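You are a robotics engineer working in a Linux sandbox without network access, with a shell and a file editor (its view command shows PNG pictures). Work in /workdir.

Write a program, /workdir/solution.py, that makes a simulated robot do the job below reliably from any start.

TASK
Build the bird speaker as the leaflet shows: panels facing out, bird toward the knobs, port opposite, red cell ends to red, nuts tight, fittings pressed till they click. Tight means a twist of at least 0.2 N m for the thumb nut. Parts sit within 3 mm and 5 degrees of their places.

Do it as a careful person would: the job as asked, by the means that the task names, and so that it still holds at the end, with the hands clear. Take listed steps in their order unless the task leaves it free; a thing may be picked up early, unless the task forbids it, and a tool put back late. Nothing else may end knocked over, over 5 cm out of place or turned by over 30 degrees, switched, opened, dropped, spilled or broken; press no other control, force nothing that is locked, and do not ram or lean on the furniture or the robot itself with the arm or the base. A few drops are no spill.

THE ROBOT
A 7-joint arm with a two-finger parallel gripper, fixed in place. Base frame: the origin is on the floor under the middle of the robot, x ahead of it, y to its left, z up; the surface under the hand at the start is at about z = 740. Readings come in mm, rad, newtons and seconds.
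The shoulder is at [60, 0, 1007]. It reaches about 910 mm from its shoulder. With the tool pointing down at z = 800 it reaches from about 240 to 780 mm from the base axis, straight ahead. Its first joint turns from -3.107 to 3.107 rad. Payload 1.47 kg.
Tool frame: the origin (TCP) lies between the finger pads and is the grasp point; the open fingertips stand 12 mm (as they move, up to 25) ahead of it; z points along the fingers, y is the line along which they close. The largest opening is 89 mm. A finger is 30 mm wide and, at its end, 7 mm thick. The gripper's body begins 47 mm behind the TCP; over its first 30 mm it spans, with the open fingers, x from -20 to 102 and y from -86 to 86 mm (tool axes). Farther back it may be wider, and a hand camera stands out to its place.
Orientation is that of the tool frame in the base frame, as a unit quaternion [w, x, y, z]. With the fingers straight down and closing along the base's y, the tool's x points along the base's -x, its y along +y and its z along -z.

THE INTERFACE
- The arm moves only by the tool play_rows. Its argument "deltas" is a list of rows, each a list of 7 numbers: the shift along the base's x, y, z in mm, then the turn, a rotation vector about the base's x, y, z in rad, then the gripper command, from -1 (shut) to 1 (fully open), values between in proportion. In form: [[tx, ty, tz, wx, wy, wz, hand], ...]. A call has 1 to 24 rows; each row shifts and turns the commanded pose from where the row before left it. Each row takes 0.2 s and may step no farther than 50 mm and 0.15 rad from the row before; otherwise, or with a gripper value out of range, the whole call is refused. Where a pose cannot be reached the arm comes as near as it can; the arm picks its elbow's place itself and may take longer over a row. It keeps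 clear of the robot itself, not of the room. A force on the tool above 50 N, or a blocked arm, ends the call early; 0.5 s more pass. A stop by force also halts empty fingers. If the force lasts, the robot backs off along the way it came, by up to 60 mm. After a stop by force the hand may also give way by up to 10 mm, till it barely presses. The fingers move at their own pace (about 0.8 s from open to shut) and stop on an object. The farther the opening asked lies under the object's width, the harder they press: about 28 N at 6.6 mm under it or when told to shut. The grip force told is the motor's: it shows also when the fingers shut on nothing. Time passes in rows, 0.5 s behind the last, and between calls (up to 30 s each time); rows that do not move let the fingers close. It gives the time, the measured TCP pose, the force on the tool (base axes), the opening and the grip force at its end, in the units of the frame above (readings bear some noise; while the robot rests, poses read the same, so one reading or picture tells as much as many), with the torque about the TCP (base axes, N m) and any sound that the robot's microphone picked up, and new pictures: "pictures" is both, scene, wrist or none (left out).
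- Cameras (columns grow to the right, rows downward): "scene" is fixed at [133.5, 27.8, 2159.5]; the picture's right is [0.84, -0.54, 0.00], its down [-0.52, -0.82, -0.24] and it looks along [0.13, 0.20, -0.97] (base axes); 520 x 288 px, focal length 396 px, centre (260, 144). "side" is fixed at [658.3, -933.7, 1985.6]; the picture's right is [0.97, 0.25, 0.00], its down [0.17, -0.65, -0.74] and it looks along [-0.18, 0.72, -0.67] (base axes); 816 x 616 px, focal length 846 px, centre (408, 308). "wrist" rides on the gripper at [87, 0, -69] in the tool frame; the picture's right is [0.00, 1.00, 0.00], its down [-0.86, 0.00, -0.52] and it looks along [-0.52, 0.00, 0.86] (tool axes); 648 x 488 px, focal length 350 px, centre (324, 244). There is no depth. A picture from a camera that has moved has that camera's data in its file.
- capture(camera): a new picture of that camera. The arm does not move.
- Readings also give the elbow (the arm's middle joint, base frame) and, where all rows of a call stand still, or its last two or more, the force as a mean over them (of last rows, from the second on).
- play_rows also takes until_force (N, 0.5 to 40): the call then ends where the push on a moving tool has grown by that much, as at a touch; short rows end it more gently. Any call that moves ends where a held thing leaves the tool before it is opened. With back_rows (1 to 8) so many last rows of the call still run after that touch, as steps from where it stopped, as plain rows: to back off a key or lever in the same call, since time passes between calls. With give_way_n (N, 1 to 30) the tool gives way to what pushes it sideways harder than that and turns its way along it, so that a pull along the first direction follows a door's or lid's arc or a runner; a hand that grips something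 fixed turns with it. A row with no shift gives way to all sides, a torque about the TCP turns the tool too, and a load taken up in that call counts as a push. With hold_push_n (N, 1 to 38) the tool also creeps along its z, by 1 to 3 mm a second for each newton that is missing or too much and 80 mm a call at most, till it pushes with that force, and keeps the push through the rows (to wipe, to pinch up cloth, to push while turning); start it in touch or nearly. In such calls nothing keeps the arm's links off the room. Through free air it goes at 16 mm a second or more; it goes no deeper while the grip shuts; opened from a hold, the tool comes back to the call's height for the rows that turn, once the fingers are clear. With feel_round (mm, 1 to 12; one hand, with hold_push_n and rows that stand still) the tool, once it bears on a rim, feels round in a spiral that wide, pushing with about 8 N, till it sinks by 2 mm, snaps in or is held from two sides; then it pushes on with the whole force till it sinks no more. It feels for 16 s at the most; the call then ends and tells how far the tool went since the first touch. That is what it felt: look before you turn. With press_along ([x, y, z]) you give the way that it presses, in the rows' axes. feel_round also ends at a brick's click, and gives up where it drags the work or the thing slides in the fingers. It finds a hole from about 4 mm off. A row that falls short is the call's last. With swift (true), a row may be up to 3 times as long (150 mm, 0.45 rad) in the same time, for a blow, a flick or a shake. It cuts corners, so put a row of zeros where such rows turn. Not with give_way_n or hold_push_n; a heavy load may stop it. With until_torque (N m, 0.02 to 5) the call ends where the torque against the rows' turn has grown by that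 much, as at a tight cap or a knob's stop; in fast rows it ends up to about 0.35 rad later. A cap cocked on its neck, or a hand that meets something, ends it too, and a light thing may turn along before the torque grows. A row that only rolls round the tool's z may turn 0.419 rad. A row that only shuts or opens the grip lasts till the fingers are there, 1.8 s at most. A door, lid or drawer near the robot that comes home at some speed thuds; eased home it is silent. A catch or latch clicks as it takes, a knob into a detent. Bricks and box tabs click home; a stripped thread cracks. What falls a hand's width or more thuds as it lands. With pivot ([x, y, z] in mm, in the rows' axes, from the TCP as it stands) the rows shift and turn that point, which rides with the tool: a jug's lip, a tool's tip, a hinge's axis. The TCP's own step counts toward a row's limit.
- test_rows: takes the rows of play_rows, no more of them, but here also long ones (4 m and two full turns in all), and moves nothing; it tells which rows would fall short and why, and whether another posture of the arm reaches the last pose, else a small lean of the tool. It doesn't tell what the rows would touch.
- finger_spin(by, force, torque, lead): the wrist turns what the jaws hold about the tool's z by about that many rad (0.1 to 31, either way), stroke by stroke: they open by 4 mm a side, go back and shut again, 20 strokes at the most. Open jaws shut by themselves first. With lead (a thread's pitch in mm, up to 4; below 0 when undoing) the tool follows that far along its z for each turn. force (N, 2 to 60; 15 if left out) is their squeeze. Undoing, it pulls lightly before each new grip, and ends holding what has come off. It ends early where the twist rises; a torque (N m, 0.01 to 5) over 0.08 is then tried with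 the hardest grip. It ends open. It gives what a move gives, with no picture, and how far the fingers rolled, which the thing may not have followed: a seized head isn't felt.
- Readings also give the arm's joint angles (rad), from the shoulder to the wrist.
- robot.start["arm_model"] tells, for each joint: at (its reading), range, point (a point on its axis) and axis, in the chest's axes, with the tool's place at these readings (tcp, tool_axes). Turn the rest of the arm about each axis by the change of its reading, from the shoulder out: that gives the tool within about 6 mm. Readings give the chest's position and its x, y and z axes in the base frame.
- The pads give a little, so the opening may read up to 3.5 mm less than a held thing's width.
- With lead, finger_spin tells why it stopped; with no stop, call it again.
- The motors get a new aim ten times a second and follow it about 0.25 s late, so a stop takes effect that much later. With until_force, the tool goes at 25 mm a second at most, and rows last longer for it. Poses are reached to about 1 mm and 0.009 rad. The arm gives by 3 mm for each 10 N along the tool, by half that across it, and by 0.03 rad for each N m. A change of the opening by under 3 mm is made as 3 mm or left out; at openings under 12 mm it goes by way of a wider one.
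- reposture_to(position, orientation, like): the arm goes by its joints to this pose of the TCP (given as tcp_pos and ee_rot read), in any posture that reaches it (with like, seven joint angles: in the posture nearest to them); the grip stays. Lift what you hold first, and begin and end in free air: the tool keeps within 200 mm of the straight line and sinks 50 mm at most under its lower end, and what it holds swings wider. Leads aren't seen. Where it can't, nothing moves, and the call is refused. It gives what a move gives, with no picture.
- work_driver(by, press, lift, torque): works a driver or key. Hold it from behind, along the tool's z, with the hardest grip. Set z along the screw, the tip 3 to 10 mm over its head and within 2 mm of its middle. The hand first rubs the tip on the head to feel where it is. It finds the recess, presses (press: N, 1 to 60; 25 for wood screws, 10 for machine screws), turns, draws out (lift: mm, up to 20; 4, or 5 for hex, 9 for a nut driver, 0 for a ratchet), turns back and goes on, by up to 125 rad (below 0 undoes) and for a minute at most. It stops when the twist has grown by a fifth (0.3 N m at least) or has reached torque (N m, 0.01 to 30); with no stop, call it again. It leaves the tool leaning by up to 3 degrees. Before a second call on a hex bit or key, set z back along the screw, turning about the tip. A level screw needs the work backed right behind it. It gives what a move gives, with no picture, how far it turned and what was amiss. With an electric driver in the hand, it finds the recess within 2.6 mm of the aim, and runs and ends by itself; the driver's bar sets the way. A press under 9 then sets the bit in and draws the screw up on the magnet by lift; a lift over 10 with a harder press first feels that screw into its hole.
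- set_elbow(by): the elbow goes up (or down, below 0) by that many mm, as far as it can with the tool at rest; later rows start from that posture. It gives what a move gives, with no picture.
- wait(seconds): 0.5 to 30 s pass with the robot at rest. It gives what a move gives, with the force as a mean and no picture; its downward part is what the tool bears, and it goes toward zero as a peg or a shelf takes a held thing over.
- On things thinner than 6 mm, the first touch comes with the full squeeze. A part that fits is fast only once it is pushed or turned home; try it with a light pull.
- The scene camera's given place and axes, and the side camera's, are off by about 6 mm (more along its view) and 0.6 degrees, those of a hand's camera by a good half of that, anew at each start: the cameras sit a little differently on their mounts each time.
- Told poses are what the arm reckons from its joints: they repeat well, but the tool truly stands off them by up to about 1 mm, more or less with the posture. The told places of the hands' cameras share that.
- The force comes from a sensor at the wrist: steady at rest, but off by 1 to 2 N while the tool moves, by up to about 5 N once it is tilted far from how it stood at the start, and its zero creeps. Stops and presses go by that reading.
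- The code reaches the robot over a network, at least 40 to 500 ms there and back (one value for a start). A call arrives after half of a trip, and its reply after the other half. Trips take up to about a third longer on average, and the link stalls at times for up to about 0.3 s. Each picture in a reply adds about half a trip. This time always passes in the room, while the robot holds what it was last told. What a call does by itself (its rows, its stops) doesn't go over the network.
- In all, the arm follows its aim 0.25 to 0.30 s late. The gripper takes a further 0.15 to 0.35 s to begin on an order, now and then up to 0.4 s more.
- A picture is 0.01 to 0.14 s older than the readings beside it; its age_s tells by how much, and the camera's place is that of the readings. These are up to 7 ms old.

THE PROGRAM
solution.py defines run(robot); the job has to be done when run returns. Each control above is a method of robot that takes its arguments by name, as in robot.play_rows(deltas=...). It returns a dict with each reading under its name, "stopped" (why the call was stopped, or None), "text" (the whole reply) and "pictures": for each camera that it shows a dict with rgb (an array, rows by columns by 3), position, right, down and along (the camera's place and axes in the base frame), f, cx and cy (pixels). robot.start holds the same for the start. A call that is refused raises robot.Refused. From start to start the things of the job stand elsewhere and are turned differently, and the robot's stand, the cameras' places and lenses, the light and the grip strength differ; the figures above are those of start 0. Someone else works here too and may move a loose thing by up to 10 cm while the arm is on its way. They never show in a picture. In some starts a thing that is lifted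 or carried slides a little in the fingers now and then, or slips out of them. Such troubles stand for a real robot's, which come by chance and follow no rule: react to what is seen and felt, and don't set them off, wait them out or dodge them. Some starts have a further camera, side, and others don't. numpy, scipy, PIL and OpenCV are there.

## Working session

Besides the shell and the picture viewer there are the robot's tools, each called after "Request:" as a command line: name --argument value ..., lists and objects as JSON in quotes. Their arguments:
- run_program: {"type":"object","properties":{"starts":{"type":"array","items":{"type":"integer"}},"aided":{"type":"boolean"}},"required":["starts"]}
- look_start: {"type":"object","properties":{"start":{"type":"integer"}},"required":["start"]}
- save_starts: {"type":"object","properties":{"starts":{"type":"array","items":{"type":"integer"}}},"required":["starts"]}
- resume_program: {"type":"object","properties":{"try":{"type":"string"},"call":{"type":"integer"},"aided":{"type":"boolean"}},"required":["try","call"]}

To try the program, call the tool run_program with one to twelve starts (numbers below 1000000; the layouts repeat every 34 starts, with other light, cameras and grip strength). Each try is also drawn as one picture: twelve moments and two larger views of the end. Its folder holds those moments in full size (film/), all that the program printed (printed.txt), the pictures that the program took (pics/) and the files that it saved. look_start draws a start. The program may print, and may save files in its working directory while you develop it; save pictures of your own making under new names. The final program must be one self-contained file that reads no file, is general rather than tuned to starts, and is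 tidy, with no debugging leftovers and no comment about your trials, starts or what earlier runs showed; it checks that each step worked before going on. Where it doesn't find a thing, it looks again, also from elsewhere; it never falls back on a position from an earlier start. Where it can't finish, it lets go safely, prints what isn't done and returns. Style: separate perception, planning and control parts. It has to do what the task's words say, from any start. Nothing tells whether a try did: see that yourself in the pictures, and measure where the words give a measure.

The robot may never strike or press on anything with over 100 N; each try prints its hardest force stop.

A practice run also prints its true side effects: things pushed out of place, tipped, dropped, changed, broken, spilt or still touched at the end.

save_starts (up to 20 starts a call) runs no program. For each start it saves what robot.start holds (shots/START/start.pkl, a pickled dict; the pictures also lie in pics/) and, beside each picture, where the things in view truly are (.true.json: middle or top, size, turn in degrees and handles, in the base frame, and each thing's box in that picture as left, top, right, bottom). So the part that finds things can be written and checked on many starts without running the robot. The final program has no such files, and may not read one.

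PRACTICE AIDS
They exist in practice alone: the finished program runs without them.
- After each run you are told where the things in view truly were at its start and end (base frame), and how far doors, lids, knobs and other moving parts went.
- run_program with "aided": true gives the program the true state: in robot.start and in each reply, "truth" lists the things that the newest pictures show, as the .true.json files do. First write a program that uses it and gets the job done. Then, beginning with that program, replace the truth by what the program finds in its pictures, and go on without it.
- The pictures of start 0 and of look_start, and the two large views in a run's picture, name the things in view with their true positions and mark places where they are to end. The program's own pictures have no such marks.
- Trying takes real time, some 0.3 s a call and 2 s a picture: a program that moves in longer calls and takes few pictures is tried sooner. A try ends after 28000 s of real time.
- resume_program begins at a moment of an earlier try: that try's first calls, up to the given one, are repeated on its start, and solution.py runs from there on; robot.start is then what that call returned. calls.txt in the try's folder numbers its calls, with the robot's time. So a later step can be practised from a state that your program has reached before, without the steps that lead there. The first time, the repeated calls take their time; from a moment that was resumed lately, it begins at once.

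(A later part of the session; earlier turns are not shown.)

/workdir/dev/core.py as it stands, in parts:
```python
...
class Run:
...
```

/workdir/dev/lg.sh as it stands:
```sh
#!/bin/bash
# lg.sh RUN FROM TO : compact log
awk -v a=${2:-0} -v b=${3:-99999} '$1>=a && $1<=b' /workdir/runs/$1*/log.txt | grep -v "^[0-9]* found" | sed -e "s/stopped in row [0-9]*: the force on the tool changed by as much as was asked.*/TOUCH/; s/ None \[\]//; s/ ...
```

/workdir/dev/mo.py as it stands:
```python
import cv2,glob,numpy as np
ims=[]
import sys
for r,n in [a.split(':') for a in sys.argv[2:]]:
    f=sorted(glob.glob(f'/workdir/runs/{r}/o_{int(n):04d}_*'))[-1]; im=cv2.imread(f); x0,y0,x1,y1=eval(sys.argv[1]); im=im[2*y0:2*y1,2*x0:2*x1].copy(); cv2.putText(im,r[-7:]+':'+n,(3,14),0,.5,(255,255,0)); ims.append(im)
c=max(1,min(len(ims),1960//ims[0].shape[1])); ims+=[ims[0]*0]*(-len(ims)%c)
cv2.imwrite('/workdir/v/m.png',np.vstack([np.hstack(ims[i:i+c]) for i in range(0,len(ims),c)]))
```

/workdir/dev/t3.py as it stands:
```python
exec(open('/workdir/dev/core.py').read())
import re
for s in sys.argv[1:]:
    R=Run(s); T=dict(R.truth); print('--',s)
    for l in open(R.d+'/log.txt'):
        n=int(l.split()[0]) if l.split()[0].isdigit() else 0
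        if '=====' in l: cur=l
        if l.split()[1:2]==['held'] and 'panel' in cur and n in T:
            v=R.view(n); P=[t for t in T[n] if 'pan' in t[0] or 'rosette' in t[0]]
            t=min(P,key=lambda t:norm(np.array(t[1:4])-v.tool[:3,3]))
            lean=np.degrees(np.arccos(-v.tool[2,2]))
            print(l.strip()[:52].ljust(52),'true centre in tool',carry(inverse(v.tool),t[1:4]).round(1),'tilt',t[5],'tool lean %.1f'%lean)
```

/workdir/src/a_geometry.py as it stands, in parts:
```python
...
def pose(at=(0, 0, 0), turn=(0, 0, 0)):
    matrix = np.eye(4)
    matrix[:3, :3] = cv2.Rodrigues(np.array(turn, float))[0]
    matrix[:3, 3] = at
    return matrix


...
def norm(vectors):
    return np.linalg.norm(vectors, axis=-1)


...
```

View /workdir/v/m.png

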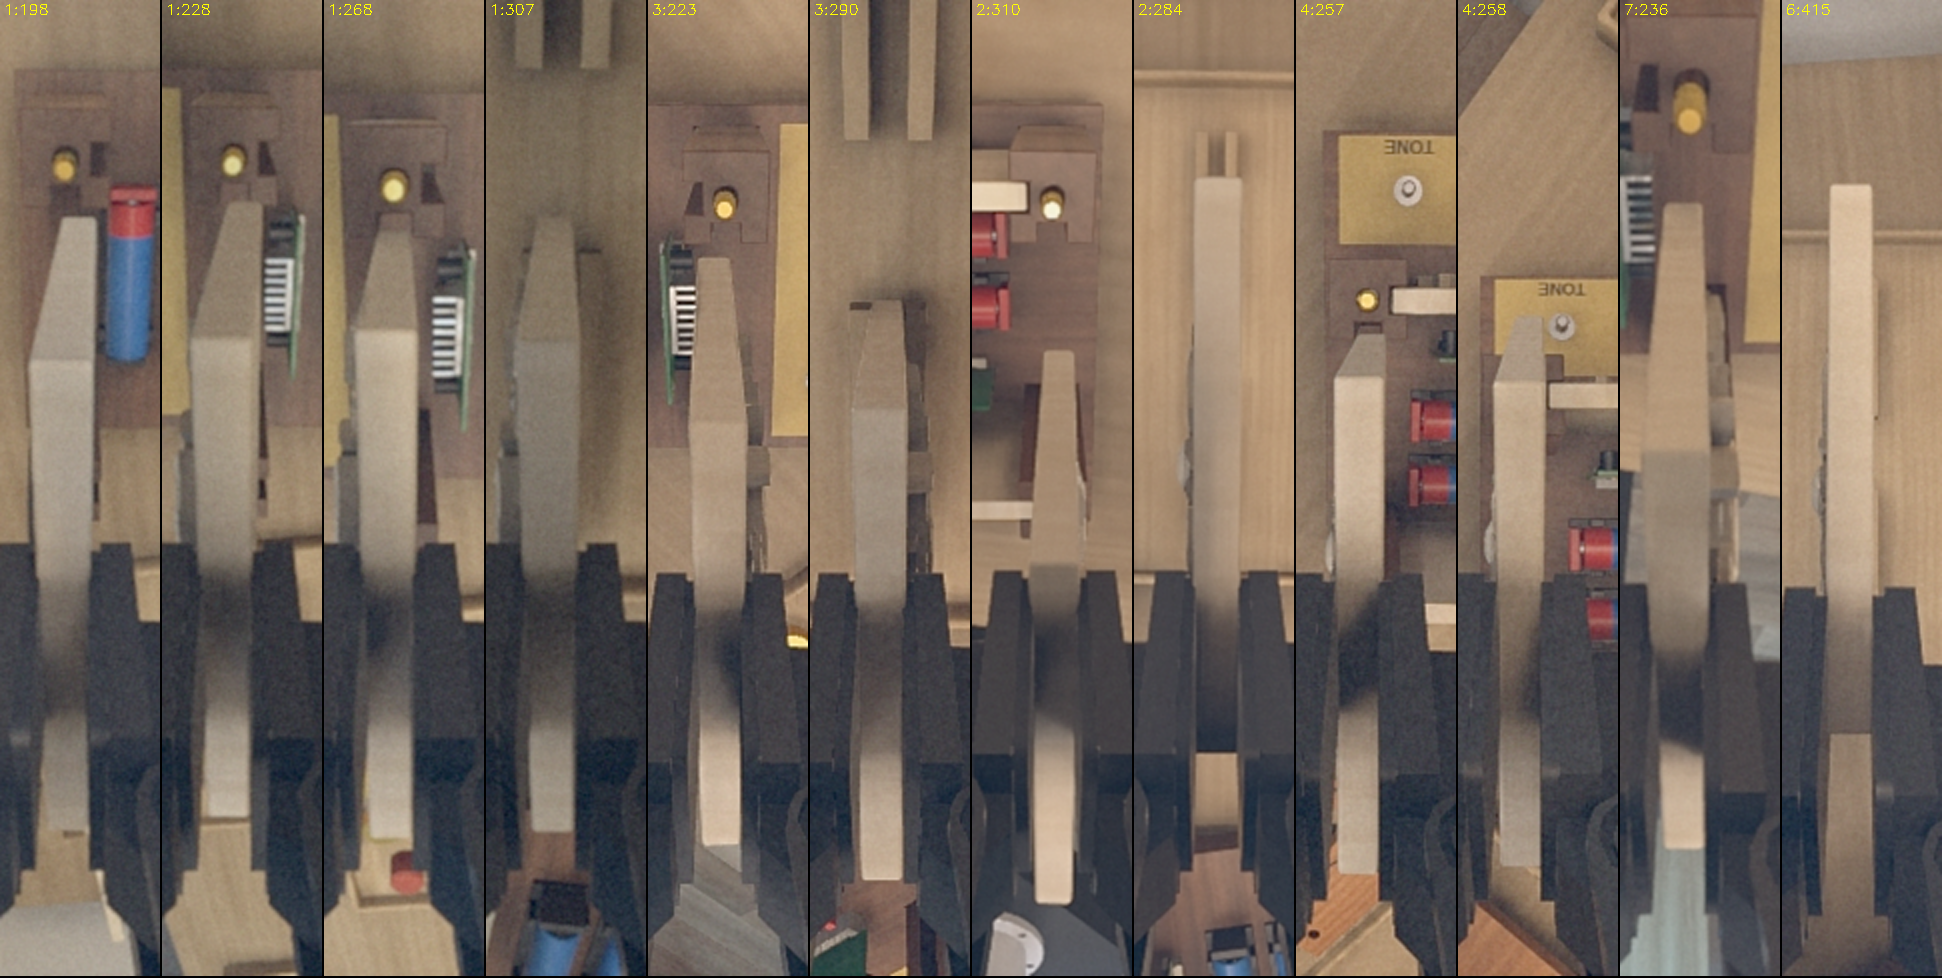

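```bash
cd /workdir && cat > dev/mv.py <<'E'
# things whose true place changed while far from the tool
exec(open('/workdir/dev/core.py').read())
import re
for s in sys.argv[1:]:
    R=Run(s); print('--',s); known=[]; tcp={}
    for l in open(R.d+'/replies.txt'):
        m=re.search(r'tcp_pos: (\[[^\]]*\])',l)
        if m: tcp[int(l.split()[0])]=np.array(eval(m[1]))
    for n,T in R.truth:
        for t in T:
            c=np.array(t[1:4]); same=[k for k in known if k[0]==t[0]]
            k=min(same,key=lambda k:norm(k[1]-c),default=None)
            if k is not None and norm(k[1]-c)<2.5: continue
            held=norm(tcp[n][:2]-c[:2])<45 and abs(tcp[n][2]-c[2])<80
            if k is not None and not held and n>17: print(n,t[0],c,'from',k[1],'d %.0f'%norm(k[1]-c),'yaw',t[4],'tilt',t[5])
            known.append([t[0],c])
E
python3 dev/mv.py 019_start1 019_start2 019_start3 019_start4 019_start6 019_start7 | awk '/^--/ || $0 !~ /d [0-9][0-9][0-9]/' | sed 's/  */ /g' | head -90; W=170 dev/lg.sh 019_start6 68 235 | grep -v "round\|stayed"
```

```text
-- 019_start1
196 bird pane [ -9. 667. 793.] from [ -7. 670. 793.] d 4 yaw -44.0 tilt 8
227 rosette p [ 53. 732. 793.] from [ 55. 735. 793.] d 4 yaw -43.0 tilt 0
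227 rosette p [140. 650. 793.] from [142. 652. 793.] d 3 yaw -43.0 tilt 0
324 bird pane [ 78. 583. 793.] from [ 80. 586. 793.] d 4 yaw -43.0 tilt 7
-- 019_start2
235 bird pane [147. 757. 793.] from [152. 762. 793.] d 7 yaw -45.0 tilt 1
235 rosette p [205. 813. 793.] from [214. 826. 793.] d 16 yaw -45.0 tilt 8
235 rosette p [289. 728. 793.] from [300. 742. 793.] d 18 yaw -45.0 tilt 8
236 bird pane [146. 756. 807.] from [147. 757. 793.] d 14 yaw -45.0 tilt 1
240 bird pane [240. 682. 793.] from [240. 680. 804.] d 11 yaw -45.0 tilt 1
282 rosette p [202. 812. 793.] from [205. 813. 793.] d 3 yaw -45.0 tilt 8
350 corner po [451. 402. 809.] from [452. 405. 809.] d 3 yaw 53.0 tilt 1
361 corner po [431. 559. 809.] from [430. 562. 809.] d 3 yaw -127.0 tilt 0
383 rosette p [200. 809. 808.] from [202. 812. 793.] d 15 yaw -46.0 tilt 6
384 rosette p [229. 668. 949.] from [235. 667. 950.] d 6 yaw -46.0 tilt 1
385 rosette p [229. 668. 806.] from [228. 670. 809.] d 4 yaw -46.0 tilt 0
386 rosette p [229. 668. 803.] from [229. 668. 806.] d 3 yaw -46.0 tilt 0
391 rosette p [227. 667. 800.] from [229. 668. 803.] d 4 yaw -45.0 tilt 0
-- 019_start3
221 rosette p [ 58. 733. 793.] from [ 61. 736. 793.] d 4 yaw -42.0 tilt 0
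221 rosette p [147. 653. 793.] from [150. 656. 793.] d 4 yaw -42.0 tilt 0
-- 019_start4
222 rosette p [ 69. 797. 793.] from [ 80. 808. 793.] d 16 yaw -46.0 tilt 8
222 rosette p [153. 711. 793.] from [164. 723. 793.] d 16 yaw -46.0 tilt 8
255 rosette p [ 66. 793. 793.] from [ 69. 797. 793.] d 5 yaw -46.0 tilt 8
326 rosette p [ 65. 796. 793.] from [ 66. 793. 793.] d 3 yaw -46.0 tilt 8
339 rosette p [ 65. 800. 793.] from [ 65. 796. 793.] d 4 yaw -46.0 tilt 8
353 rosette p [ 65. 803. 793.] from [ 65. 800. 793.] d 3 yaw -45.0 tilt 8
369 speaker p [245. 479. 817.] from [252. 478. 809.] d 11 yaw -100.0 tilt 5
369 corner po [314. 410. 824.] from [321. 409. 836.] d 14 yaw 80.0 tilt 5
369 corner po [333. 521. 824.] from [339. 520. 836.] d 13 yaw 172.0 tilt 5
369 corner po [204. 429. 814.] from [210. 428. 809.] d 8 yaw -8.0 tilt 5
369 corner po [223. 540. 814.] from [229. 539. 809.] d 8 yaw -100.0 tilt 5
369 bird pane [210. 485. 816.] from [217. 484. 820.] d 8 yaw -100.0 tilt 5
369 port pane [325. 465. 826.] from [332. 464. 819.] d 10 yaw 80.0 tilt 5
369 amplifier [233. 482. 798.] from [238. 479. 799.] d 6 yaw -100.0 tilt 6
369 battery c [300. 469. 789.] from [305. 469. 790.] d 5 yaw -100.0 tilt 15
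369 battery c [270. 475. 786.] from [274. 474. 782.] d 6 yaw -100.0 tilt 10
370 speaker p [242. 479. 821.] from [245. 479. 817.] d 5 yaw -100.0 tilt 7
370 corner po [310. 411. 830.] from [314. 410. 824.] d 7 yaw 80.0 tilt 7
370 corner po [329. 521. 830.] from [333. 521. 824.] d 7 yaw 171.0 tilt 7
370 corner po [200. 429. 816.] from [204. 429. 814.] d 4 yaw -8.0 tilt 7
370 corner po [220. 540. 816.] from [223. 540. 814.] d 4 yaw -100.0 tilt 7
370 bird pane [207. 486. 818.] from [210. 485. 816.] d 4 yaw -100.0 tilt 8
370 port pane [321. 466. 833.] from [325. 465. 826.] d 8 yaw 80.0 tilt 8
370 amplifier [231. 482. 801.] from [233. 482. 798.] d 4 yaw -100.0 tilt 8
370 battery c [298. 470. 794.] from [300. 469. 789.] d 5 yaw -100.0 tilt 17
370 battery c [268. 475. 790.] from [270. 475. 786.] d 4 yaw -100.0 tilt 12
376 corner po [311. 409. 826.] from [314. 410. 824.] d 4 yaw 80.0 tilt 6
376 corner po [331. 519. 826.] from [333. 521. 824.] d 3 yaw 170.0 tilt 6
376 port pane [323. 464. 828.] from [325. 465. 826.] d 3 yaw 80.0 tilt 6
378 corner po [313. 408. 820.] from [314. 410. 824.] d 5 yaw 80.0 tilt 4
378 corner po [333. 519. 820.] from [333. 521. 824.] d 4 yaw 170.0 tilt 4
378 port pane [325. 463. 823.] from [325. 465. 826.] d 4 yaw 80.0 tilt 4
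378 battery c [300. 468. 786.] from [300. 469. 789.] d 3 yaw -101.0 tilt 14
378 battery c [270. 473. 784.] from [270. 475. 786.] d 3 yaw -101.0 tilt 9
379 speaker p [229. 469. 809.] from [242. 479. 821.] d 20 yaw -110.0 tilt 0
379 corner po [284. 388. 809.] from [313. 408. 820.] d 37 yaw 70.0 tilt 0
379 corner po [323. 494. 809.] from [333. 519. 820.] d 29 yaw 159.0 tilt 0
379 corner po [179. 428. 809.] from [200. 429. 816.] d 22 yaw -21.0 tilt 0
379 corner po [218. 533. 809.] from [223. 540. 814.] d 10 yaw -110.0 tilt 0
379 bird pane [196. 482. 811.] from [207. 486. 818.] d 14 yaw -110.0 tilt 0
379 port pane [305. 440. 811.] from [325. 463. 823.] d 33 yaw 69.0 tilt 0
379 amplifier [216. 474. 791.] from [231. 482. 801.] d 20 yaw -110.0 tilt 1
379 battery c [279. 450. 776.] from [274. 474. 778.] d 25 yaw -111.0 tilt 10
379 battery c [250. 461. 776.] from [270. 473. 784.] d 25 yaw -111.0 tilt 5
397 speaker p [227. 469. 811.] from [229. 469. 809.] d 3 yaw -111.0 tilt 1
397 corner po [282. 389. 812.] from [284. 388. 809.] d 4 yaw 69.0 tilt 1
397 corner po [321. 494. 812.] from [323. 494. 809.] d 4 yaw 159.0 tilt 1
397 port pane [304. 440. 814.] from [305. 440. 811.] d 3 yaw 69.0 tilt 1
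398 corner po [176. 429. 811.] from [179. 428. 809.] d 4 yaw -21.0 tilt 2
398 corner po [216. 534. 811.] from [218. 533. 809.] d 3 yaw -110.0 tilt 2
398 bird pane [193. 483. 813.] from [196. 482. 811.] d 4 yaw -110.0 tilt 2
398 port pane [302. 440. 817.] from [304. 440. 814.] d 4 yaw 69.0 tilt 2
398 amplifier [214. 475. 794.] from [216. 474. 791.] d 4 yaw -111.0 tilt 3
398 battery c [277. 450. 781.] from [279. 450. 776.] d 5 yaw -111.0 tilt 12
398 battery c [248. 461. 780.] from [250. 461. 776.] d 4 yaw -111.0 tilt 7
399 speaker p [218. 465. 809.] from [227. 469. 811.] d 10 yaw -116.0 tilt 0
399 corner po [265. 380. 809.] from [282. 389. 812.] d 19 yaw 64.0 tilt 0
399 corner po [314. 481. 809.] from [321. 494. 812.] d 15 yaw 154.0 tilt 0
399 corner po [164. 429. 809.] from [176. 429. 811.] d 12 yaw -26.0 tilt 0
399 corner po [213. 530. 809.] from [216. 534. 811.] d 5 yaw -116.0 tilt 0
399 bird pane [186. 481. 811.] from [193. 483. 813.] d 8 yaw -116.0 tilt 0
399 port pane [291. 429. 811.] from [302. 440. 817.] d 17 yaw 64.0 tilt 0
399 amplifier [206. 471. 791.] from [214. 475. 794.] d 9 yaw -116.0 tilt 1
399 battery c [266. 442. 776.] from [277. 450. 781.] d 14 yaw -116.0 tilt 10
399 battery c [238. 455. 776.] from [248. 461. 780.] d 12 yaw -116.0 tilt 5
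-- 019_start6
414 rosette p [247. 766. 808.] from [247. 766. 793.] d 15 yaw -49.0 tilt 0
68 plinth 0.72 [0.3 -0.2 0.3 | -0 -0 0]
68 seated 0.70 0.91 [-0.1 -0.2 0.8 | 0 -4 -0]
68 ===== 2 amplifier card t 188.40
68 plan 0.56 0.00
70 spot 0.77 0.75 [-0.1 0.4 -0.0 | 12 2 3]
74 grip 1.60 24.00 [ 0.2 0.1 -0.1] [0.1 -0.1 0.0 | -2 1 3]
75 SETBACK the amplifier card has left the fingers None
79 lacking []
79 plan 0.62 0.00
81 spot 0.77 0.91 [0.0 -0.1 -0.0 | 3 3 -6]
85 grip 1.60 23.70 [ 0.1 0.3 -0.2] [0.0 -0.8 -0.6 | -5 -5 -1]
88 held 0.68 [0.8 -0.0 0.7 | 0 5 -0]
88 plinth 0.75 [-0.0 -0.1 -0.0 | -0 -0 -0]
89 held 0.58 [0.9 -0.1 0.7 | -0 5 0]
89 plinth 0.69 [-0.1 0.2 -0.1 | -0 -0 0]
97 aimed [-1.1 -0.4 10.1 | -1 0 -0] [0. 0. 0.] c2 w1.6
98 down [-1.1 -0.8 8.8 | -3 -0 -0] [-1.9 0.2 -8.2] c2 w1.6 row 5: the force on the tool changed by as much a
100 down [-0.9 -3.4 10.5 | -12 2 -4] [-1.4 0.4 -4.1] c2 w1.6 row 5: the force on the tool changed by as much a
102 down [-0.9 -5.6 7.1 | -4 6 -4] [-2.5 -1.2 -6.3] c2 w1.9 row 5: the force on the tool changed by as much a
105 down [-0.9 -7.4 7.3 | -9 9 -4] [-1.9 -0.8 -6.2] c2 w1.9 row 5: the force on the tool changed by as much a
108 down [-1.0 -5.6 7.6 | -5 10 -2] [-1.5 -0.9 -6.6] c2 w1.9 row 4: the force on the tool changed by as much a
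111 down [-0.7 -6.5 7.5 | -7 11 -4] [-1. -1.5 -6. ] c2 w1.9 row 5: the force on the tool changed by as much a
112 SETBACK the amplifier card does not go in None
116 plinth 0.76 [0.1 -0.2 0.4 | 0 0 -0]
117 held 0.72 [1.7 -0.0 0.8 | 0 3 0]
117 plinth 0.77 [-0.1 -0.1 -0.0 | -0 -0 -0]
118 held 0.69 [1.8 0.1 0.8 | -1 3 -1]
118 plinth 0.70 [-0.1 0.2 -0.1 | -0 -0 1]
126 aimed [-0.5 -0.6 9.8 | -5 0 -1] [0. 0. 0.] c2 w1.6
127 down [-1.1 -0.5 8.0 | -7 2 -1] [-0.9 0.1 -7.3] c2 w1.6 row 5: the force on the tool changed by as much a
129 down [-1.4 -2.3 9.4 | -10 -1 -5] [-1.2 0.1 -3.8] c2 w1.6 row 5: the force on the tool changed by as much a
131 down [-1.4 -1.3 6.3 | -11 3 -3] [-1. 0.4 -5.2] c2 w1.6 row 6: the force on the tool changed by as much a
133 down [-1.3 -0.3 6.4 | -10 5 -3] [-0.7 -0.1 -5.4] c2 w1.6 row 5: the force on the tool changed by as much a
135 down [-1.2 -0.8 6.5 | -8 -1 3] [-1.2 0.3 -5.6] c2 w1.6 row 4: the force on the tool changed by as much a
137 down [-1.2 -0.7 6.6 | -7 2 -3] [-2. 1.4 -5.4] c2 w1.6 row 5: the force on the tool changed by as much a
138 SETBACK the amplifier card does not go in None
142 plinth 0.75 [0.1 -0.4 0.1 | 0 0 -1]
143 held 0.80 [1.6 0.1 4.9 | 1 -49 -0]
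144 held 0.75 [1.7 0.0 4.9 | 1 -49 -1]
145 aimed [-0.1 1.1 22.1 | -4 -2 -2] [0. 0. 0.] c2 w1.6
146 down [0.6 0.9 1.2 | -4 -2 -4] [ 0.3 -0.1 0.8] c2 w1.6 row 14: the force on the tool changed by as much 
150 press [0.8 1.7 1.2 | 3 -8 -3] [-0.4 0.2 7.5] c2 w1.6
155 plan 0.62 0.00
157 spot 0.79 0.91 [2.0 -0.1 0.0 | -3 -5 0]
163 grip 1.60 23.40 [0.2 0.1 0. ] [-0.0 0.1 -0.1 | -5 2 0]
166 held 0.71 [0.3 -0.1 0.2 | 0 -2 0]
166 plinth 0.79 [-0.1 0.4 -0.0 | -0 0 -2]
167 held 0.69 [0.4 0.1 0.2 | 1 -2 0]
167 plinth 0.72 [-0.1 -0.2 -0.3 | -0 0 0]
168 aimed [-0.0 -0.0 9.1 | 2 -3 2] [0. 0. 0.] c2 w1.6
169 down [-0.1 -0.4 6.8 | 2 -3 2] [-0.3 -0.7 1.1] c2 w1.6 row 6: the force on the tool changed by as much a
172 down [0.0 -0.4 6.6 | 2 -2 2] [-0.9 0.3 1.3] c2 w1.6 row 4: the force on the tool changed by as much a
179 down [0.4 -1.5 6.3 | 9 2 -6] [-0.1 -1.6 2. ] c2 w1.6 row 4: the force on the tool changed by as much a
182 down [1.3 -1.5 6.3 | 7 4 -4] [-0.7 -1. 1.5] c2 w1.6 row 4: the force on the tool changed by as much a
187 down [1.0 -1.5 6.0 | 9 4 -2] [-0.8 -1.4 0.8] c2 w1.6 row 4: the force on the tool changed by as much a
190 down [1.0 -1.7 6.0 | 12 -1 -2] [-0.9 -1.3 1.3] c2 w1.6 row 5: the force on the tool changed by as much a
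191 SETBACK the amplifier card does not go in None
195 plinth 0.76 [0.3 -0.2 0.0 | 0 -0 3]
197 held 0.61 [0.4 -0.1 0.2 | 2 -3 1]
197 plinth 0.78 [0.1 0.2 -0.2 | -0 0 -2]
198 held 0.49 [0.5 -0.4 0.3 | 4 -3 2]
198 plinth 0.73 [0.0 -0.0 -0.3 | -0 0 0]
206 aimed [0.5 -0.3 10.0 | 0 0 4] [0. 0. 0.] c2 w1.6
207 down [-0.1 0.2 5.9 | -1 4 4] [ 1.3 -1.2 -11.1] c3 w1.6 heard: snap row 5: the force on the tool changed by as much a
212 down [0.0 -2.0 5.8 | -10 2 6] [ 1.2 -1.4 -10.5] c3 w1.6 row 4: the force on the tool changed by as much a
215 down [0.0 -3.4 5.3 | -17 3 4] [ 0.6 -2. -10.5] c3 w1.6 row 4: the force on the tool changed by as much a
219 down [0.2 -5.6 5.2 | -29 4 -1] [ 0.6 -2.2 -11.2] c3 w1.9 row 5: the force on the tool changed by as much a
223 down [-0.0 -6.9 5.0 | -42 5 -3] [ 0.5 -1.3 -11.2] c3 w1.9 row 4: the force on the tool changed by as much a
227 down [-0.1 -6.5 4.9 | -40 6 -3] [ 0.1 -1.7 -10.5] c3 w1.9 row 4: the force on the tool changed by as much a
232 plinth 0.75 [-0.2 -0.0 -0.4 | 0 0 0]
232 seated 0.33 0.61 [-0.1 -0.1 0.5 | 7 -5 22]
235 plinth 0.76 [0.1 -0.1 -0.2 | -0 -0 1]
235 seated 0.69 0.77 [-0.2 -0.5 -1.2 | 41 -4 -0]
235 ===== 3 post t 661.40
235 plan 0.09 0.00
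```

```bash
cd /workdir && cat > dev/rp.sh <<'E'
#!/bin/bash
# rp.sh RUN FROM TO : compact replies
awk -v a=$2 -v b=$3 '$1>=a && $1<=b' /workdir/runs/$1*/replies.txt | sed -e "s/ | joint angles.*chest axes: \[\[[^]]*\], \[[^]]*\], \[[^]]*\]\]//; s/ \[('.*//; s/play_rows //; s/ | ee_rot: [^|]*|/ |/; s/ | moment: [^|]*|/ |/; s/  */ /g; s/tcp_pos: //; s/grip_force/gf/; s/the force on the tool changed by as much as was asked/TOUCH/; s/{'pictures': 'wrist'}/P/; s/until_force/uf/" | cut -c1-${W:-260}
E
chmod +x dev/rp.sh; dev/rp.sh 019_start6 73 76; echo; W=150 dev/lg.sh 019_start2 228 236; dev/rp.sh 019_start2 229 236; echo;  W=150 dev/lg.sh 019_start4 217 224;  dev/rp.sh 019_start4 218 223
```

```text
73 {} 2 rows [ 0. 0. 0. 0. -0. -0.] hand -0.51 -> t: 202.5 | [567.5, 276.6, 811.7] | force: [-0.3, 0.1, 0.0] | mean force: [-0.32, 0.14, -0.01] | width: 20.8 | gf: 0.1
74 {} 2 rows [ 0. 0. 0. 0. -0. -0.] hand -1.00 -> t: 204.3 | [567.5, 276.6, 811.7] | force: [-0.1, 0.2, -0.1] | mean force: [-0.2, 0.17, -0.02] | width: 1.6 | gf: 24.0
75 {'uf': 25.0} 3 rows [ 0. 0. 15. 0. -0. -0.] hand -1.00 -> t: 205.8 | [567.9, 276.3, 827.2] | force: [-0.1, 0.4, 0.2] | width: 0.0 | gf: 23.0 | stopped in row 3: the held thing left the tool; the commanded pose is now the measured one
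76 {} 11 rows [ 0. 0. 99.56 0. -0. -0. ] hand -1.00 -> t: 208.8 | [568.2, 276.2, 927.0] | force: [-0.2, 0.1, 0.3] | width: 0.0 | gf: 22.9

228 plinth 0.66 [0.1 -0.1 -0.0 | -0 0 -1]
228 seated 0.88 0.85 [-0.1 -0.1 1.5 | 8 -6 3]
228 ===== 8 bird panel t 544.10
230 slot 0.86 [-0.2 1.0 0.0 | 0 -0 6]
230 plan 1.86 1.50
231 spot 0.77 0.76 [1.7 1.2 -0.0 | -1 -0 1]
235 grip 8.00 28.20 [1.1 0.1 1.3] [-0.1 0.3 -0.7 | -9 2 0]
229 {} 24 rows [-135.02 74.55 15.11 -0.1 0.51 2.68] hand -0.61 -> t: 550.4 | [334.8, 603.9, 928.1] | force: [0.5, -0.2, 0.2] | width: 16.8 | gf: 0.1
230 P 10 rows [-52.83 29.17 0.11 0.15 0.12 1.05] hand -0.61 -> t: 553.2 | [281.6, 632.6, 928.1] | force: [0.2, -0.1, 0.4] | width: 16.8 | gf: 0.0
231 P 11 rows [-103.7 92.26 -35.29 0.15 0.34 -0.76] hand -0.50 -> t: 556.6 | [178.9, 724.5, 893.2] | force: [0.5, -0.2, 0.6] | width: 22.0 | gf: 0.1
232 {} 3 rows [ 2.34 0.42 -22.03 -0. 0. 0. ] hand -0.50 -> t: 558.4 | [180.7, 724.9, 870.5] | force: [0.4, -0.2, 0.5] | width: 22.0 | gf: 0.0
233 {'uf': 6.0} 7 rows [ 0.08 0.24 -20.76 0. 0. 0. ] hand -0.50 -> t: 560.6 | [180.7, 725.3, 849.7] | force: [0.1, -0.1, 0.8] | width: 22.0 | gf: 0.1
234 {} 2 rows [0. 0. 0. 0. 0. 0.] hand -0.50 -> t: 561.9 | [180.8, 725.2, 849.9] | force: [0.5, 0.0, 0.6] | mean force: [0.62, -0.19, 0.56] | width: 22.0 | gf: 0.1
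235 {} 2 rows [ 0. 0. 0. 0. -0. 0.] hand -1.00 -> t: 563.7 | [181.4, 725.3, 850.5] | force: [1.6, 0.1, 1.9] | mean force: [1.28, 0.17, 1.33] | width: 8.0 | gf: 28.2
236 {'uf': 25.0} 3 rows [ 0. 0. 15. 0. -0. -0.] hand -1.00 -> t: 565.1 | [180.6, 725.0, 864.5] | force: [0.4, -0.4, 0.1] | width: 8.0 | gf: 27.7

217 plinth 0.66 [-0.0 -0.1 -0.0 | 0 -0 -0]
217 seated 0.87 0.86 [0.0 -0.0 0.4 | 5 2 1]
217 ===== 8 bird panel t 473.70
217 plan 2.45 0.75
218 spot 0.44 0.61 [0.1 0.5 -0.0 | -2 0 -24]
222 grip 8.40 27.70 [2.1 0.5 0.5] [0.1 0.5 -0.5 | -6 -3 -1]
224 stayed/slid 0.58 0.71 [-2.6 0.0 -0.0 | -1 -0 2]
224 held 0.71 [-2.6 0.0 0.4 | -1 2 2]
224 plinth 0.69 [-0.0 0.3 -0.1 | -0 0 -1]
218 P 15 rows [-316.54 274.74 -30.8 0.25 0.11 0.96] hand -0.50 -> t: 478.1 | [13.5, 739.4, 892.3] | force: [0.0, 0.4, 0.5] | width: 22.0 | gf: 0.1
219 {} 3 rows [ 0.68 0.4 -21.73 -0. 0. -0.02] hand -0.50 -> t: 479.7 | [14.3, 739.4, 870.2] | force: [0.1, 0.6, 0.6] | width: 22.0 | gf: 0.1
220 {'uf': 6.0} 6 rows [ 0.09 0.18 -17.97 -0. -0. 0. ] hand -0.50 -> t: 481.6 | [14.6, 739.7, 852.4] | force: [0.2, 0.3, 0.7] | width: 22.0 | gf: 0.1
221 {} 2 rows [ 0. 0. 0. 0. -0. -0.] hand -0.50 -> t: 482.7 | [14.6, 739.8, 852.5] | force: [-0.1, 0.5, 0.7] | mean force: [0.08, 0.37, 0.68] | width: 22.0 | gf: 0.0
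222 {} 2 rows [ 0. 0. 0. -0. 0. -0.] hand -1.00 -> t: 484.1 | [14.9, 740.1, 852.9] | force: [2.0, 1.0, 1.2] | mean force: [1.02, 0.92, 0.75] | width: 8.4 | gf: 27.7
223 {'uf': 25.0} 3 rows [ 0. 0. 15. 0. -0. 0.] hand -1.00 -> t: 485.4 | [14.3, 739.6, 867.3] | force: [-0.1, 0.4, 0.1] | width: 8.0 | gf: 28.5
```

```bash
cd /workdir && cat > dev/tt.py <<'E'
# tt.py RUN name from to: truth series, printing changes
exec(open('/workdir/dev/core.py').read())
import re
R=Run(sys.argv[1]); last=None; tool={}
for l in open(R.d+'/replies.txt'):
    m=re.search(r'tcp_pos: (\[[^\]]*\]) \| ee_rot: (\[[^\]]*\])',l)
    if m: tool[int(l.split()[0])]=pose(eval(m[1]),Rotation.from_quat(np.roll(eval(m[2]),-1)).as_rotvec())
for n,T in R.truth:
    if int(sys.argv[3])<=n<=int(sys.argv[4]):
        P=[(t[0][:4],*map(int,t[1:])) for t in T if re.search(sys.argv[2],t[0])]
        if P!=last: print(n,str(P).replace("'",'').replace(',',''),'roll %.1f'%np.degrees(np.arcsin(tool[n][2,1])))
        last=P
E
python3 dev/tt.py 019_start2 'pan|ros' 1 240; python3 dev/tt.py 019_start4 'pan|ros' 1 224; python3 dev/mo.py 150,0,498,488 019_start2:231 019_start4:218 && python3 -c "
import cv2; im=cv2.imread('/workdir/v/m.png'); cv2.imwrite('/workdir/v/m.png',cv2.resize(im,None,fx=.7,fy=.7,interpolation=cv2.INTER_AREA))"
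```

```text
1 [(bird 152 762 793 -44 5) (port 241 682 793 -44 0) (rose 214 826 793 -44 0) (rose 300 742 793 -44 0)] roll 0.0
112 [(bird 152 762 793 -44 6) (port 241 682 793 -44 0) (rose 214 826 793 -44 0) (rose 300 742 793 -44 0)] roll -0.0
134 [(bird 151 761 793 -44 8) (port 241 682 793 -44 0) (rose 214 826 793 -44 0) (rose 300 742 793 -44 0)] roll 0.0
211 [(bird 151 761 793 -44 8) (port 241 681 793 -45 0) (rose 214 826 793 -44 0) (rose 300 742 793 -44 0)] roll -1.0
212 [(bird 151 761 793 -44 8) (port 241 681 808 -45 0) (rose 214 826 793 -44 0) (rose 300 742 793 -44 0)] roll -1.0
213 [(bird 151 761 793 -44 8) (port 375 576 951 -152 13) (rose 214 826 793 -44 0) (rose 300 742 793 -44 0)] roll 3.0
214 [(bird 151 761 793 -44 8) (port 474 525 950 143 1) (rose 214 826 793 -44 0) (rose 300 742 793 -44 0)] roll -0.0
215 [(bird 151 761 793 -44 8) (port 475 528 911 143 0) (rose 214 826 793 -44 0) (rose 300 742 793 -44 0)] roll -0.0
216 [(bird 151 761 793 -44 8) (port 476 529 907 143 0) (rose 214 826 793 -44 0) (rose 300 742 793 -44 0)] roll -0.0
217 [(bird 151 761 793 -44 8) (port 476 529 819 143 0) (rose 214 826 793 -44 0) (rose 300 742 793 -44 0)] roll 0.1
218 [(bird 151 761 793 -44 8) (port 476 529 811 143 0) (rose 214 826 793 -44 0) (rose 300 742 793 -44 0)] roll -0.0
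221 [(bird 151 761 793 -44 8) (port 476 530 811 143 0) (rose 214 826 793 -44 0) (rose 300 742 793 -44 0)] roll -0.3
235 [(bird 147 757 793 -45 1) (port 476 530 811 143 0) (rose 205 813 793 -45 8) (rose 289 728 793 -45 8)] roll -0.0
236 [(bird 146 756 807 -45 1) (port 476 530 811 143 0) (rose 203 813 793 -45 8) (rose 288 728 793 -45 8)] roll -0.2
237 [(bird 241 680 948 -45 1) (port 476 530 811 143 0) (rose 203 813 793 -45 8) (rose 288 728 793 -45 8)] roll -0.0
238 [(bird 240 680 804 -45 1) (port 476 530 811 143 0) (rose 203 813 793 -45 8) (rose 288 728 793 -45 8)] roll -0.0
239 [(bird 240 681 803 -45 1) (port 476 530 811 143 0) (rose 203 813 793 -45 8) (rose 288 728 793 -45 8)] roll -0.0
240 [(bird 240 682 793 -45 1) (port 476 530 811 143 0) (rose 203 813 793 -45 8) (rose 288 728 793 -45 8)] roll 0.2
1 [(bird 16 745 793 -45 5) (port 105 663 793 -45 0) (rose 80 808 793 -45 0) (rose 164 723 793 -45 0)] roll 0.0
101 [(bird 16 744 793 -45 6) (port 105 663 793 -45 0) (rose 80 808 793 -45 0) (rose 164 723 793 -45 0)] roll 0.2
149 [(bird 15 743 793 -45 8) (port 105 663 793 -45 0) (rose 80 808 793 -45 0) (rose 164 723 793 -45 0)] roll 0.1
170 [(bird 15 744 793 -45 7) (port 105 663 793 -45 0) (rose 80 808 793 -45 0) (rose 164 723 793 -45 0)] roll 0.1
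171 [(bird 16 744 793 -45 7) (port 105 663 793 -45 0) (rose 80 808 793 -45 0) (rose 164 723 793 -45 0)] roll 0.2
172 [(bird 15 743 793 -45 8) (port 105 663 793 -45 0) (rose 80 808 793 -45 0) (rose 164 723 793 -45 0)] roll 0.2
197 [(bird 15 743 793 -45 8) (port 105 663 809 -45 0) (rose 80 808 793 -45 0) (rose 164 723 793 -45 0)] roll 1.1
198 [(bird 15 743 793 -45 8) (port 296 495 942 60 0) (rose 80 808 793 -45 0) (rose 164 723 793 -45 0)] roll -0.1
199 [(bird 15 743 793 -45 8) (port 332 464 942 80 0) (rose 80 808 793 -45 0) (rose 164 723 793 -45 0)] roll -0.2
200 [(bird 15 743 793 -45 8) (port 332 465 910 80 0) (rose 80 808 793 -45 0) (rose 164 723 793 -45 0)] roll 0.0
201 [(bird 15 743 793 -45 8) (port 332 465 908 80 0) (rose 80 808 793 -45 0) (rose 164 723 793 -45 0)] roll 0.2
204 [(bird 15 743 793 -45 8) (port 331 464 908 80 0) (rose 80 808 793 -45 0) (rose 164 723 793 -45 0)] roll 0.1
205 [(bird 15 743 793 -45 8) (port 332 465 908 80 0) (rose 80 808 793 -45 0) (rose 164 723 793 -45 0)] roll 0.1
206 [(bird 15 743 793 -45 8) (port 332 464 819 80 0) (rose 80 808 793 -45 0) (rose 164 723 793 -45 0)] roll 0.0
207 [(bird 15 743 793 -45 8) (port 332 465 811 80 0) (rose 80 808 793 -45 0) (rose 164 723 793 -45 0)] roll 0.1
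211 [(bird 15 743 793 -45 8) (port 333 464 811 80 0) (rose 80 808 793 -45 0) (rose 164 723 793 -45 0)] roll 0.1
216 [(bird 15 743 793 -45 8) (port 332 464 811 80 0) (rose 80 808 793 -45 0) (rose 164 723 793 -45 0)] roll 0.1
222 [(bird 11 740 793 -46 2) (port 332 464 811 80 0) (rose 69 797 793 -46 8) (rose 153 711 793 -46 8)] roll -0.7
223 [(bird 10 739 808 -46 0) (port 332 464 811 80 0) (rose 68 795 793 -45 8) (rose 152 710 793 -45 8)] roll -1.1
224 [(bird 216 481 950 -99 1) (port 332 464 811 80 0) (rose 68 795 793 -45 8) (rose 152 710 793 -45 8)] roll 0.0
```

View /workdir/v/m.png

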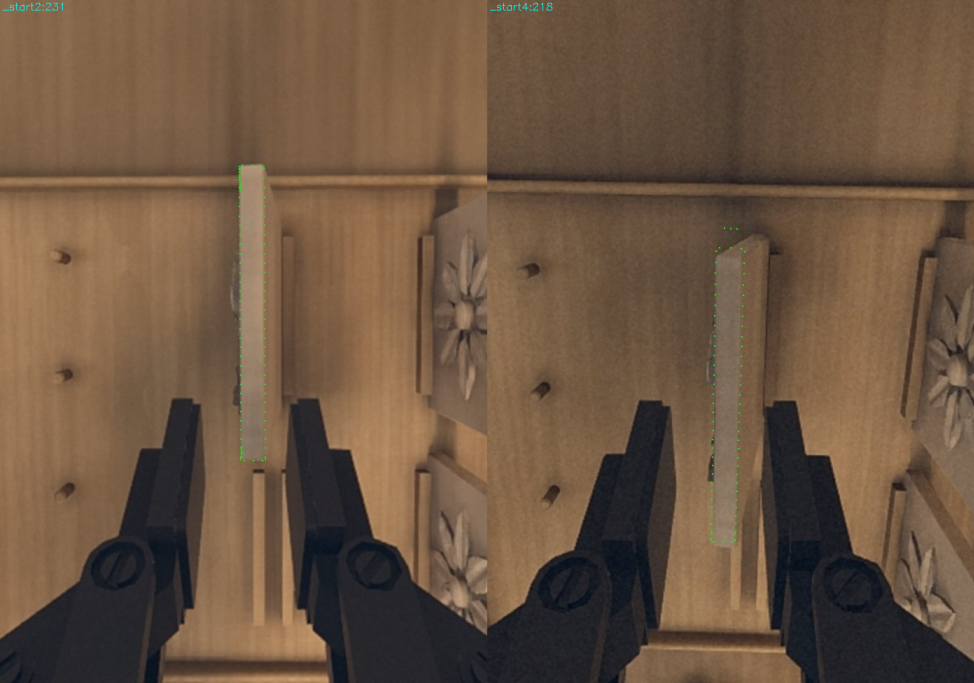

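```bash
cd /workdir && W=150 dev/lg.sh 019_start2 503 512; W=150 dev/lg.sh 019_start6 597 606; W=150 dev/lg.sh 019_start3 161 170; for s in 1 2 3 4 6 7; do awk '/=====/{k=$4 $5; sub(/t$/,"",k)} $2=="spot" && k !~ /panel/ {printf "%s %s/%s, ", substr(k,1,4),$3,$4} END {print ""}' runs/019_start$s/log.txt; done;  for s in 1 2 3 4 6 7; do awk '/=====/{k=$4 $5; sub(/t$/,"",k)} $2=="seated" {printf "%s %s/%s, ", substr(k,1,4),$3,$4} END {print ""}' runs/019_start$s/log.txt; done; python3 dev/mo.py 200,100,448,330 019_start2:504 019_start6:598 019_start3:162
```

```text
503 plinth 0.74 [0.0 -0.2 0.1 | -0 0 0]
503 seated 0.62 0.91 [0.2 -0.1 0.6 | 0 2 -0]
503 ===== 14 thumb nut t 1521.00
503 plan 2.83 0.00
504 spot 0.09 0.00 [-2.4 -1.5 0.0 | 0 -0 -0]
504 SETBACK the thumb nut is not where it was seen [512.89 238.89 745.53]
508 lacking []
508 plan 1.47 0.00
509 spot 0.60 0.91 [-0.3 -0.2 -0.0 | -0 -0 -0]
597 plinth 0.64 [0.1 0.2 -0.1 | 0 0 7]
597 seated 0.59 0.91 [0.0 0.1 1.2 | -4 -0 -0]
597 ===== 16 loudspeaker t 2150.20
597 plan 3.57 1.35
598 spot 0.12 0.20 [1.8 0.3 0.0 | -0 0 -0]
598 SETBACK the loudspeaker is not where it was seen [780.44 241.76 746.48]
602 lacking []
602 plan 3.10 0.90
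603 spot 0.82 0.85 [0.1 -0.1 0.0 | -0 0 -0]
161 plinth 0.71 [0.5 -0.5 0.6 | 0 0 2]
161 seated 0.70 0.44 [0.0 -0.1 -1.3 | 7 -2 -5]
161 ===== 6 post t 424.40
161 plan 1.83 0.00
162 spot 0.62 0.08 [0.3 -0.1 -0.1 | -1 -5 7]
162 SETBACK the post is not where it was seen [-35.33 648.41 745.82]
166 lacking []
166 plan 3.07 0.75
167 spot 0.65 0.39 [-0.3 0.1 -0.0 | -1 -2 2]
cell 0.64/0.90, cell 0.61/0.90, ampl 0.68/0.91, post 0.61/0.25, post 0.61/0.27, post 0.70/0.53, post 0.65/0.45, topb 0.78/0.84, thum 0.69/0.88, thum 0.69/0.89, thum 0.70/0.91, thum 0.47/0.90, loud 0.74/0.82, gril 0.64/0.87, knob 0.67/0.01, knob 0.65/0.01, knob 0.64/0.01, knob 0.64/0.00, knob 0.66/0.01, knob 0.63/0.00, 
cell 0.70/0.91, cell 0.72/0.91, ampl 0.72/0.91, post 0.70/0.39, post 0.71/0.44, post 0.80/0.61, post 0.73/0.59, topb 0.83/0.86, thum 0.73/0.91, thum 0.74/0.91, thum 0.09/0.00, thum 0.60/0.91, thum 0.58/0.91, loud 0.81/0.84, gril 0.73/0.89, knob 0.76/0.91, knob 0.76/0.91, 
cell 0.73/0.91, cell 0.73/0.91, ampl 0.79/0.91, post 0.71/0.48, post 0.80/0.68, post 0.69/0.23, post 0.62/0.08, post 0.65/0.39, topb 0.80/0.86, thum 0.74/0.88, thum 0.74/0.89, thum 0.74/0.85, thum 0.55/0.91, loud 0.81/0.84, gril 0.73/0.91, knob 0.73/0.91, knob 0.72/0.91, 
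cell 0.67/0.80, cell 0.69/0.80, ampl 0.72/0.86, post 0.82/0.15, post 0.70/0.29, post 0.73/0.54, post 0.59/0.35, 
cell 0.72/0.78, cell 0.71/0.77, ampl 0.77/0.75, ampl 0.77/0.91, ampl 0.79/0.91, post 0.75/0.63, post 0.77/0.48, post 0.67/0.21, post 0.71/0.70, topb 0.83/0.85, thum 0.74/0.91, thum 0.75/0.91, thum 0.74/0.91, thum 0.50/0.41, loud 0.12/0.20, loud 0.82/0.85, gril 0.70/0.86, knob 0.69/0.91, knob 0.70/0.91, 
cell 0.67/0.91, cell 0.67/0.91, ampl 0.72/0.91, post 0.71/0.40, post 0.74/0.54, post 0.68/0.60, post 0.74/0.84, 
cell 0.71/0.67, cell 0.63/0.68, ampl 0.66/0.90, post 0.59/0.17, post 0.60/0.79, post 0.63/0.29, post 0.52/0.80, post 0.58/0.55, port 0.75/0.68, port 0.81/0.97, bird 0.78/0.79, rose 0.77/0.83, rose 0.85/0.54, topb 0.79/0.62, thum 0.71/0.80, thum 0.61/0.81, thum 0.48/0.91, thum 0.71/0.91, loud 0.76/0.86, gril 0.72/0.90, gril 0.68/0.88, 
cell 0.69/0.91, cell 0.68/0.91, ampl 0.72/0.91, post 0.70/0.19, post 0.66/0.34, post 0.62/0.84, post 0.61/0.47, port 0.88/0.85, bird 0.86/0.89, rose 0.77/0.69, rose 0.85/0.75, topb 0.88/0.74, thum 0.77/0.90, thum 0.62/0.91, thum 0.75/0.91, thum 0.78/0.91, loud 0.82/0.91, gril 0.78/0.91, gril 0.73/0.89, knob 0.66/0.91, knob 0.67/0.91, 
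cell 0.74/0.62, cell 0.75/0.66, ampl 0.75/0.91, post 0.71/0.43, post 0.65/0.70, post 0.70/0.44, post 0.63/0.49, port 0.88/0.86, bird 0.87/0.78, rose 0.88/0.86, rose 0.88/0.84, topb 0.87/0.76, thum 0.75/0.84, thum 0.77/0.85, thum 0.77/0.91, thum 0.74/0.91, loud 0.84/0.90, gril 0.80/0.90, gril 0.77/0.88, knob 0.64/0.91, knob 0.63/0.91, knob 0.67/0.91, knob 0.61/0.90, 
cell 0.73/0.91, cell 0.74/0.81, ampl 0.69/0.91, post 0.69/0.49, post 0.66/0.22, post 0.66/0.70, post 0.64/0.40, port 0.87/0.86, bird 0.89/0.74, 
cell 0.69/0.89, cell 0.70/0.91, ampl 0.33/0.61, ampl 0.69/0.77, post 0.71/0.44, post 0.66/0.48, post 0.66/0.19, post 0.67/0.65, port 0.87/0.89, bird 0.88/0.71, rose 0.88/0.72, rose 0.85/0.62, topb 0.85/0.78, thum 0.74/0.91, thum 0.79/0.91, thum 0.74/0.43, thum 0.59/0.91, loud 0.83/0.87, gril 0.81/0.91, gril 0.78/0.88, knob 0.56/0.91, knob 0.55/0.91, knob 0.56/0.88, knob 0.53/0.91, 
cell 0.61/0.91, cell 0.63/0.91, ampl 0.64/0.91, post 0.46/0.83, post 0.52/0.85, post 0.52/0.52, post 0.68/0.63, port 0.76/0.79, bird 0.80/0.64, rose 0.19/0.00, rose 0.20/0.00, 
```

View /workdir/v/m.png

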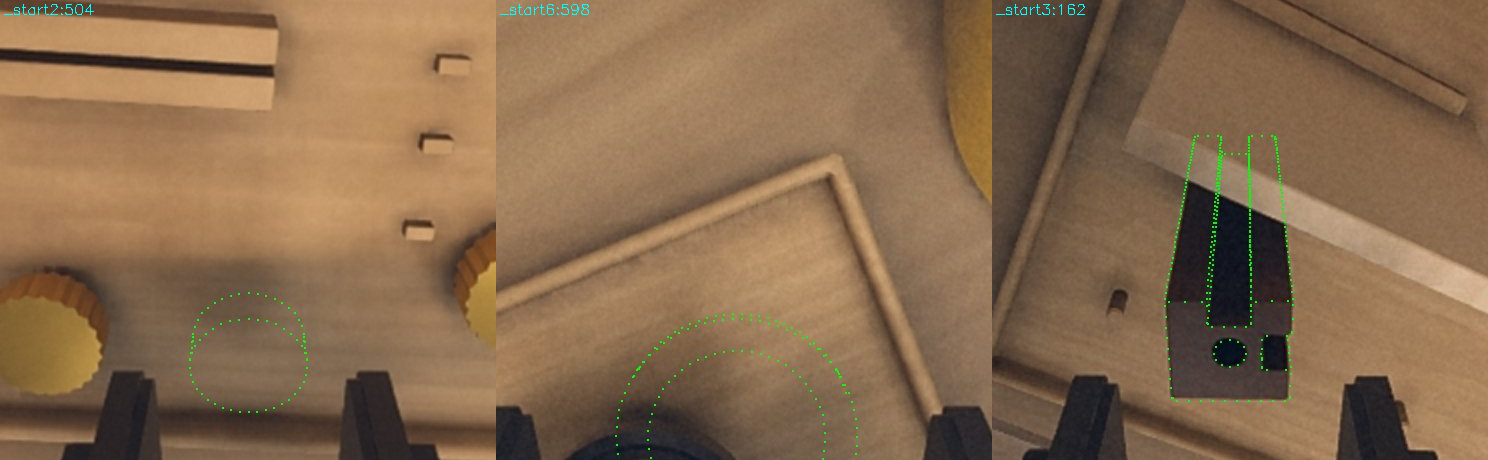

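```bash
cd /workdir && sed -i "s/and 'panel' in cur and/and re.search(os.environ.get('K','panel'),cur) and/; s/if 'pan' in t\[0\] or 'rosette' in t\[0\]\]/]/" dev/t3.py && K=ampl python3 dev/t3.py 019_start6 019_start4 019_start2| sed 's/true centre in tool/T/; s/   */ /g'; python3 dev/mo.py 244,120,404,440 019_start6:88 019_start6:117 019_start6:143 019_start6:166 019_start6:198 019_start2:$(awk '/=====/{k=$4} k=="amplifier" && $2=="held"{print $1; exit}' runs/019_start2/log.txt)
```

```text
-- 019_start6
88 held 0.68 [0.8 -0.0 0.7 | 0 5 -0] T [-0.5 -4. 44.1] tilt 1 tool lean 0.7
89 held 0.58 [0.9 -0.1 0.7 | -0 5 0] T [ 1. 9.8 33.5] tilt 0 tool lean 0.3
117 held 0.72 [1.7 -0.0 0.8 | 0 3 0] T [-0.7 -3.7 43.9] tilt 0 tool lean 0.4
118 held 0.69 [1.8 0.1 0.8 | -1 3 -1] T [ 1.9 9.4 33.9] tilt 0 tool lean 0.4
143 held 0.80 [1.6 0.1 4.9 | 1 -49 -0] T [-1.1 -6. 46. ] tilt 3 tool lean 2.1
144 held 0.75 [1.7 0.0 4.9 | 1 -49 -1] T [-1.3 -5.8 46. ] tilt 2 tool lean 3.7
166 held 0.71 [0.3 -0.1 0.2 | 0 -2 0] T [ 0.1 4.1 40.7] tilt 0 tool lean 0.4
167 held 0.69 [0.4 0.1 0.2 | 1 -2 0] T [ 0.7 -9.9 32.3] tilt 0 tool lean 0.3
197 held 0.61 [0.4 -0.1 0.2 | 2 -3 1] T [-0. 3.9 46.1] tilt 0 tool lean 0.2
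198 held 0.49 [0.5 -0.4 0.3 | 4 -3 2] T [ -0.2 -10.8 33.9] tilt 0 tool lean 0.4
-- 019_start4
70 held 0.68 [-0.6 -0.0 -0.2 | 0 -1 -0] T [-0.7 -4.3 40.5] tilt 0 tool lean 0.2
71 held 0.55 [-0.0 0.0 -0.1 | 0 1 -1] T [-0.4 9.4 32.7] tilt 0 tool lean 0.2
-- 019_start2
79 held 0.73 [0.3 0.1 -0.1 | 1 3 1] T [ 1.6 5.7 39.6] tilt 0 tool lean 0.2
80 held 0.57 [0.4 0.0 -0.2 | 1 2 1] T [ 1.1 -8.2 31.1] tilt 0 tool lean 0.3
```

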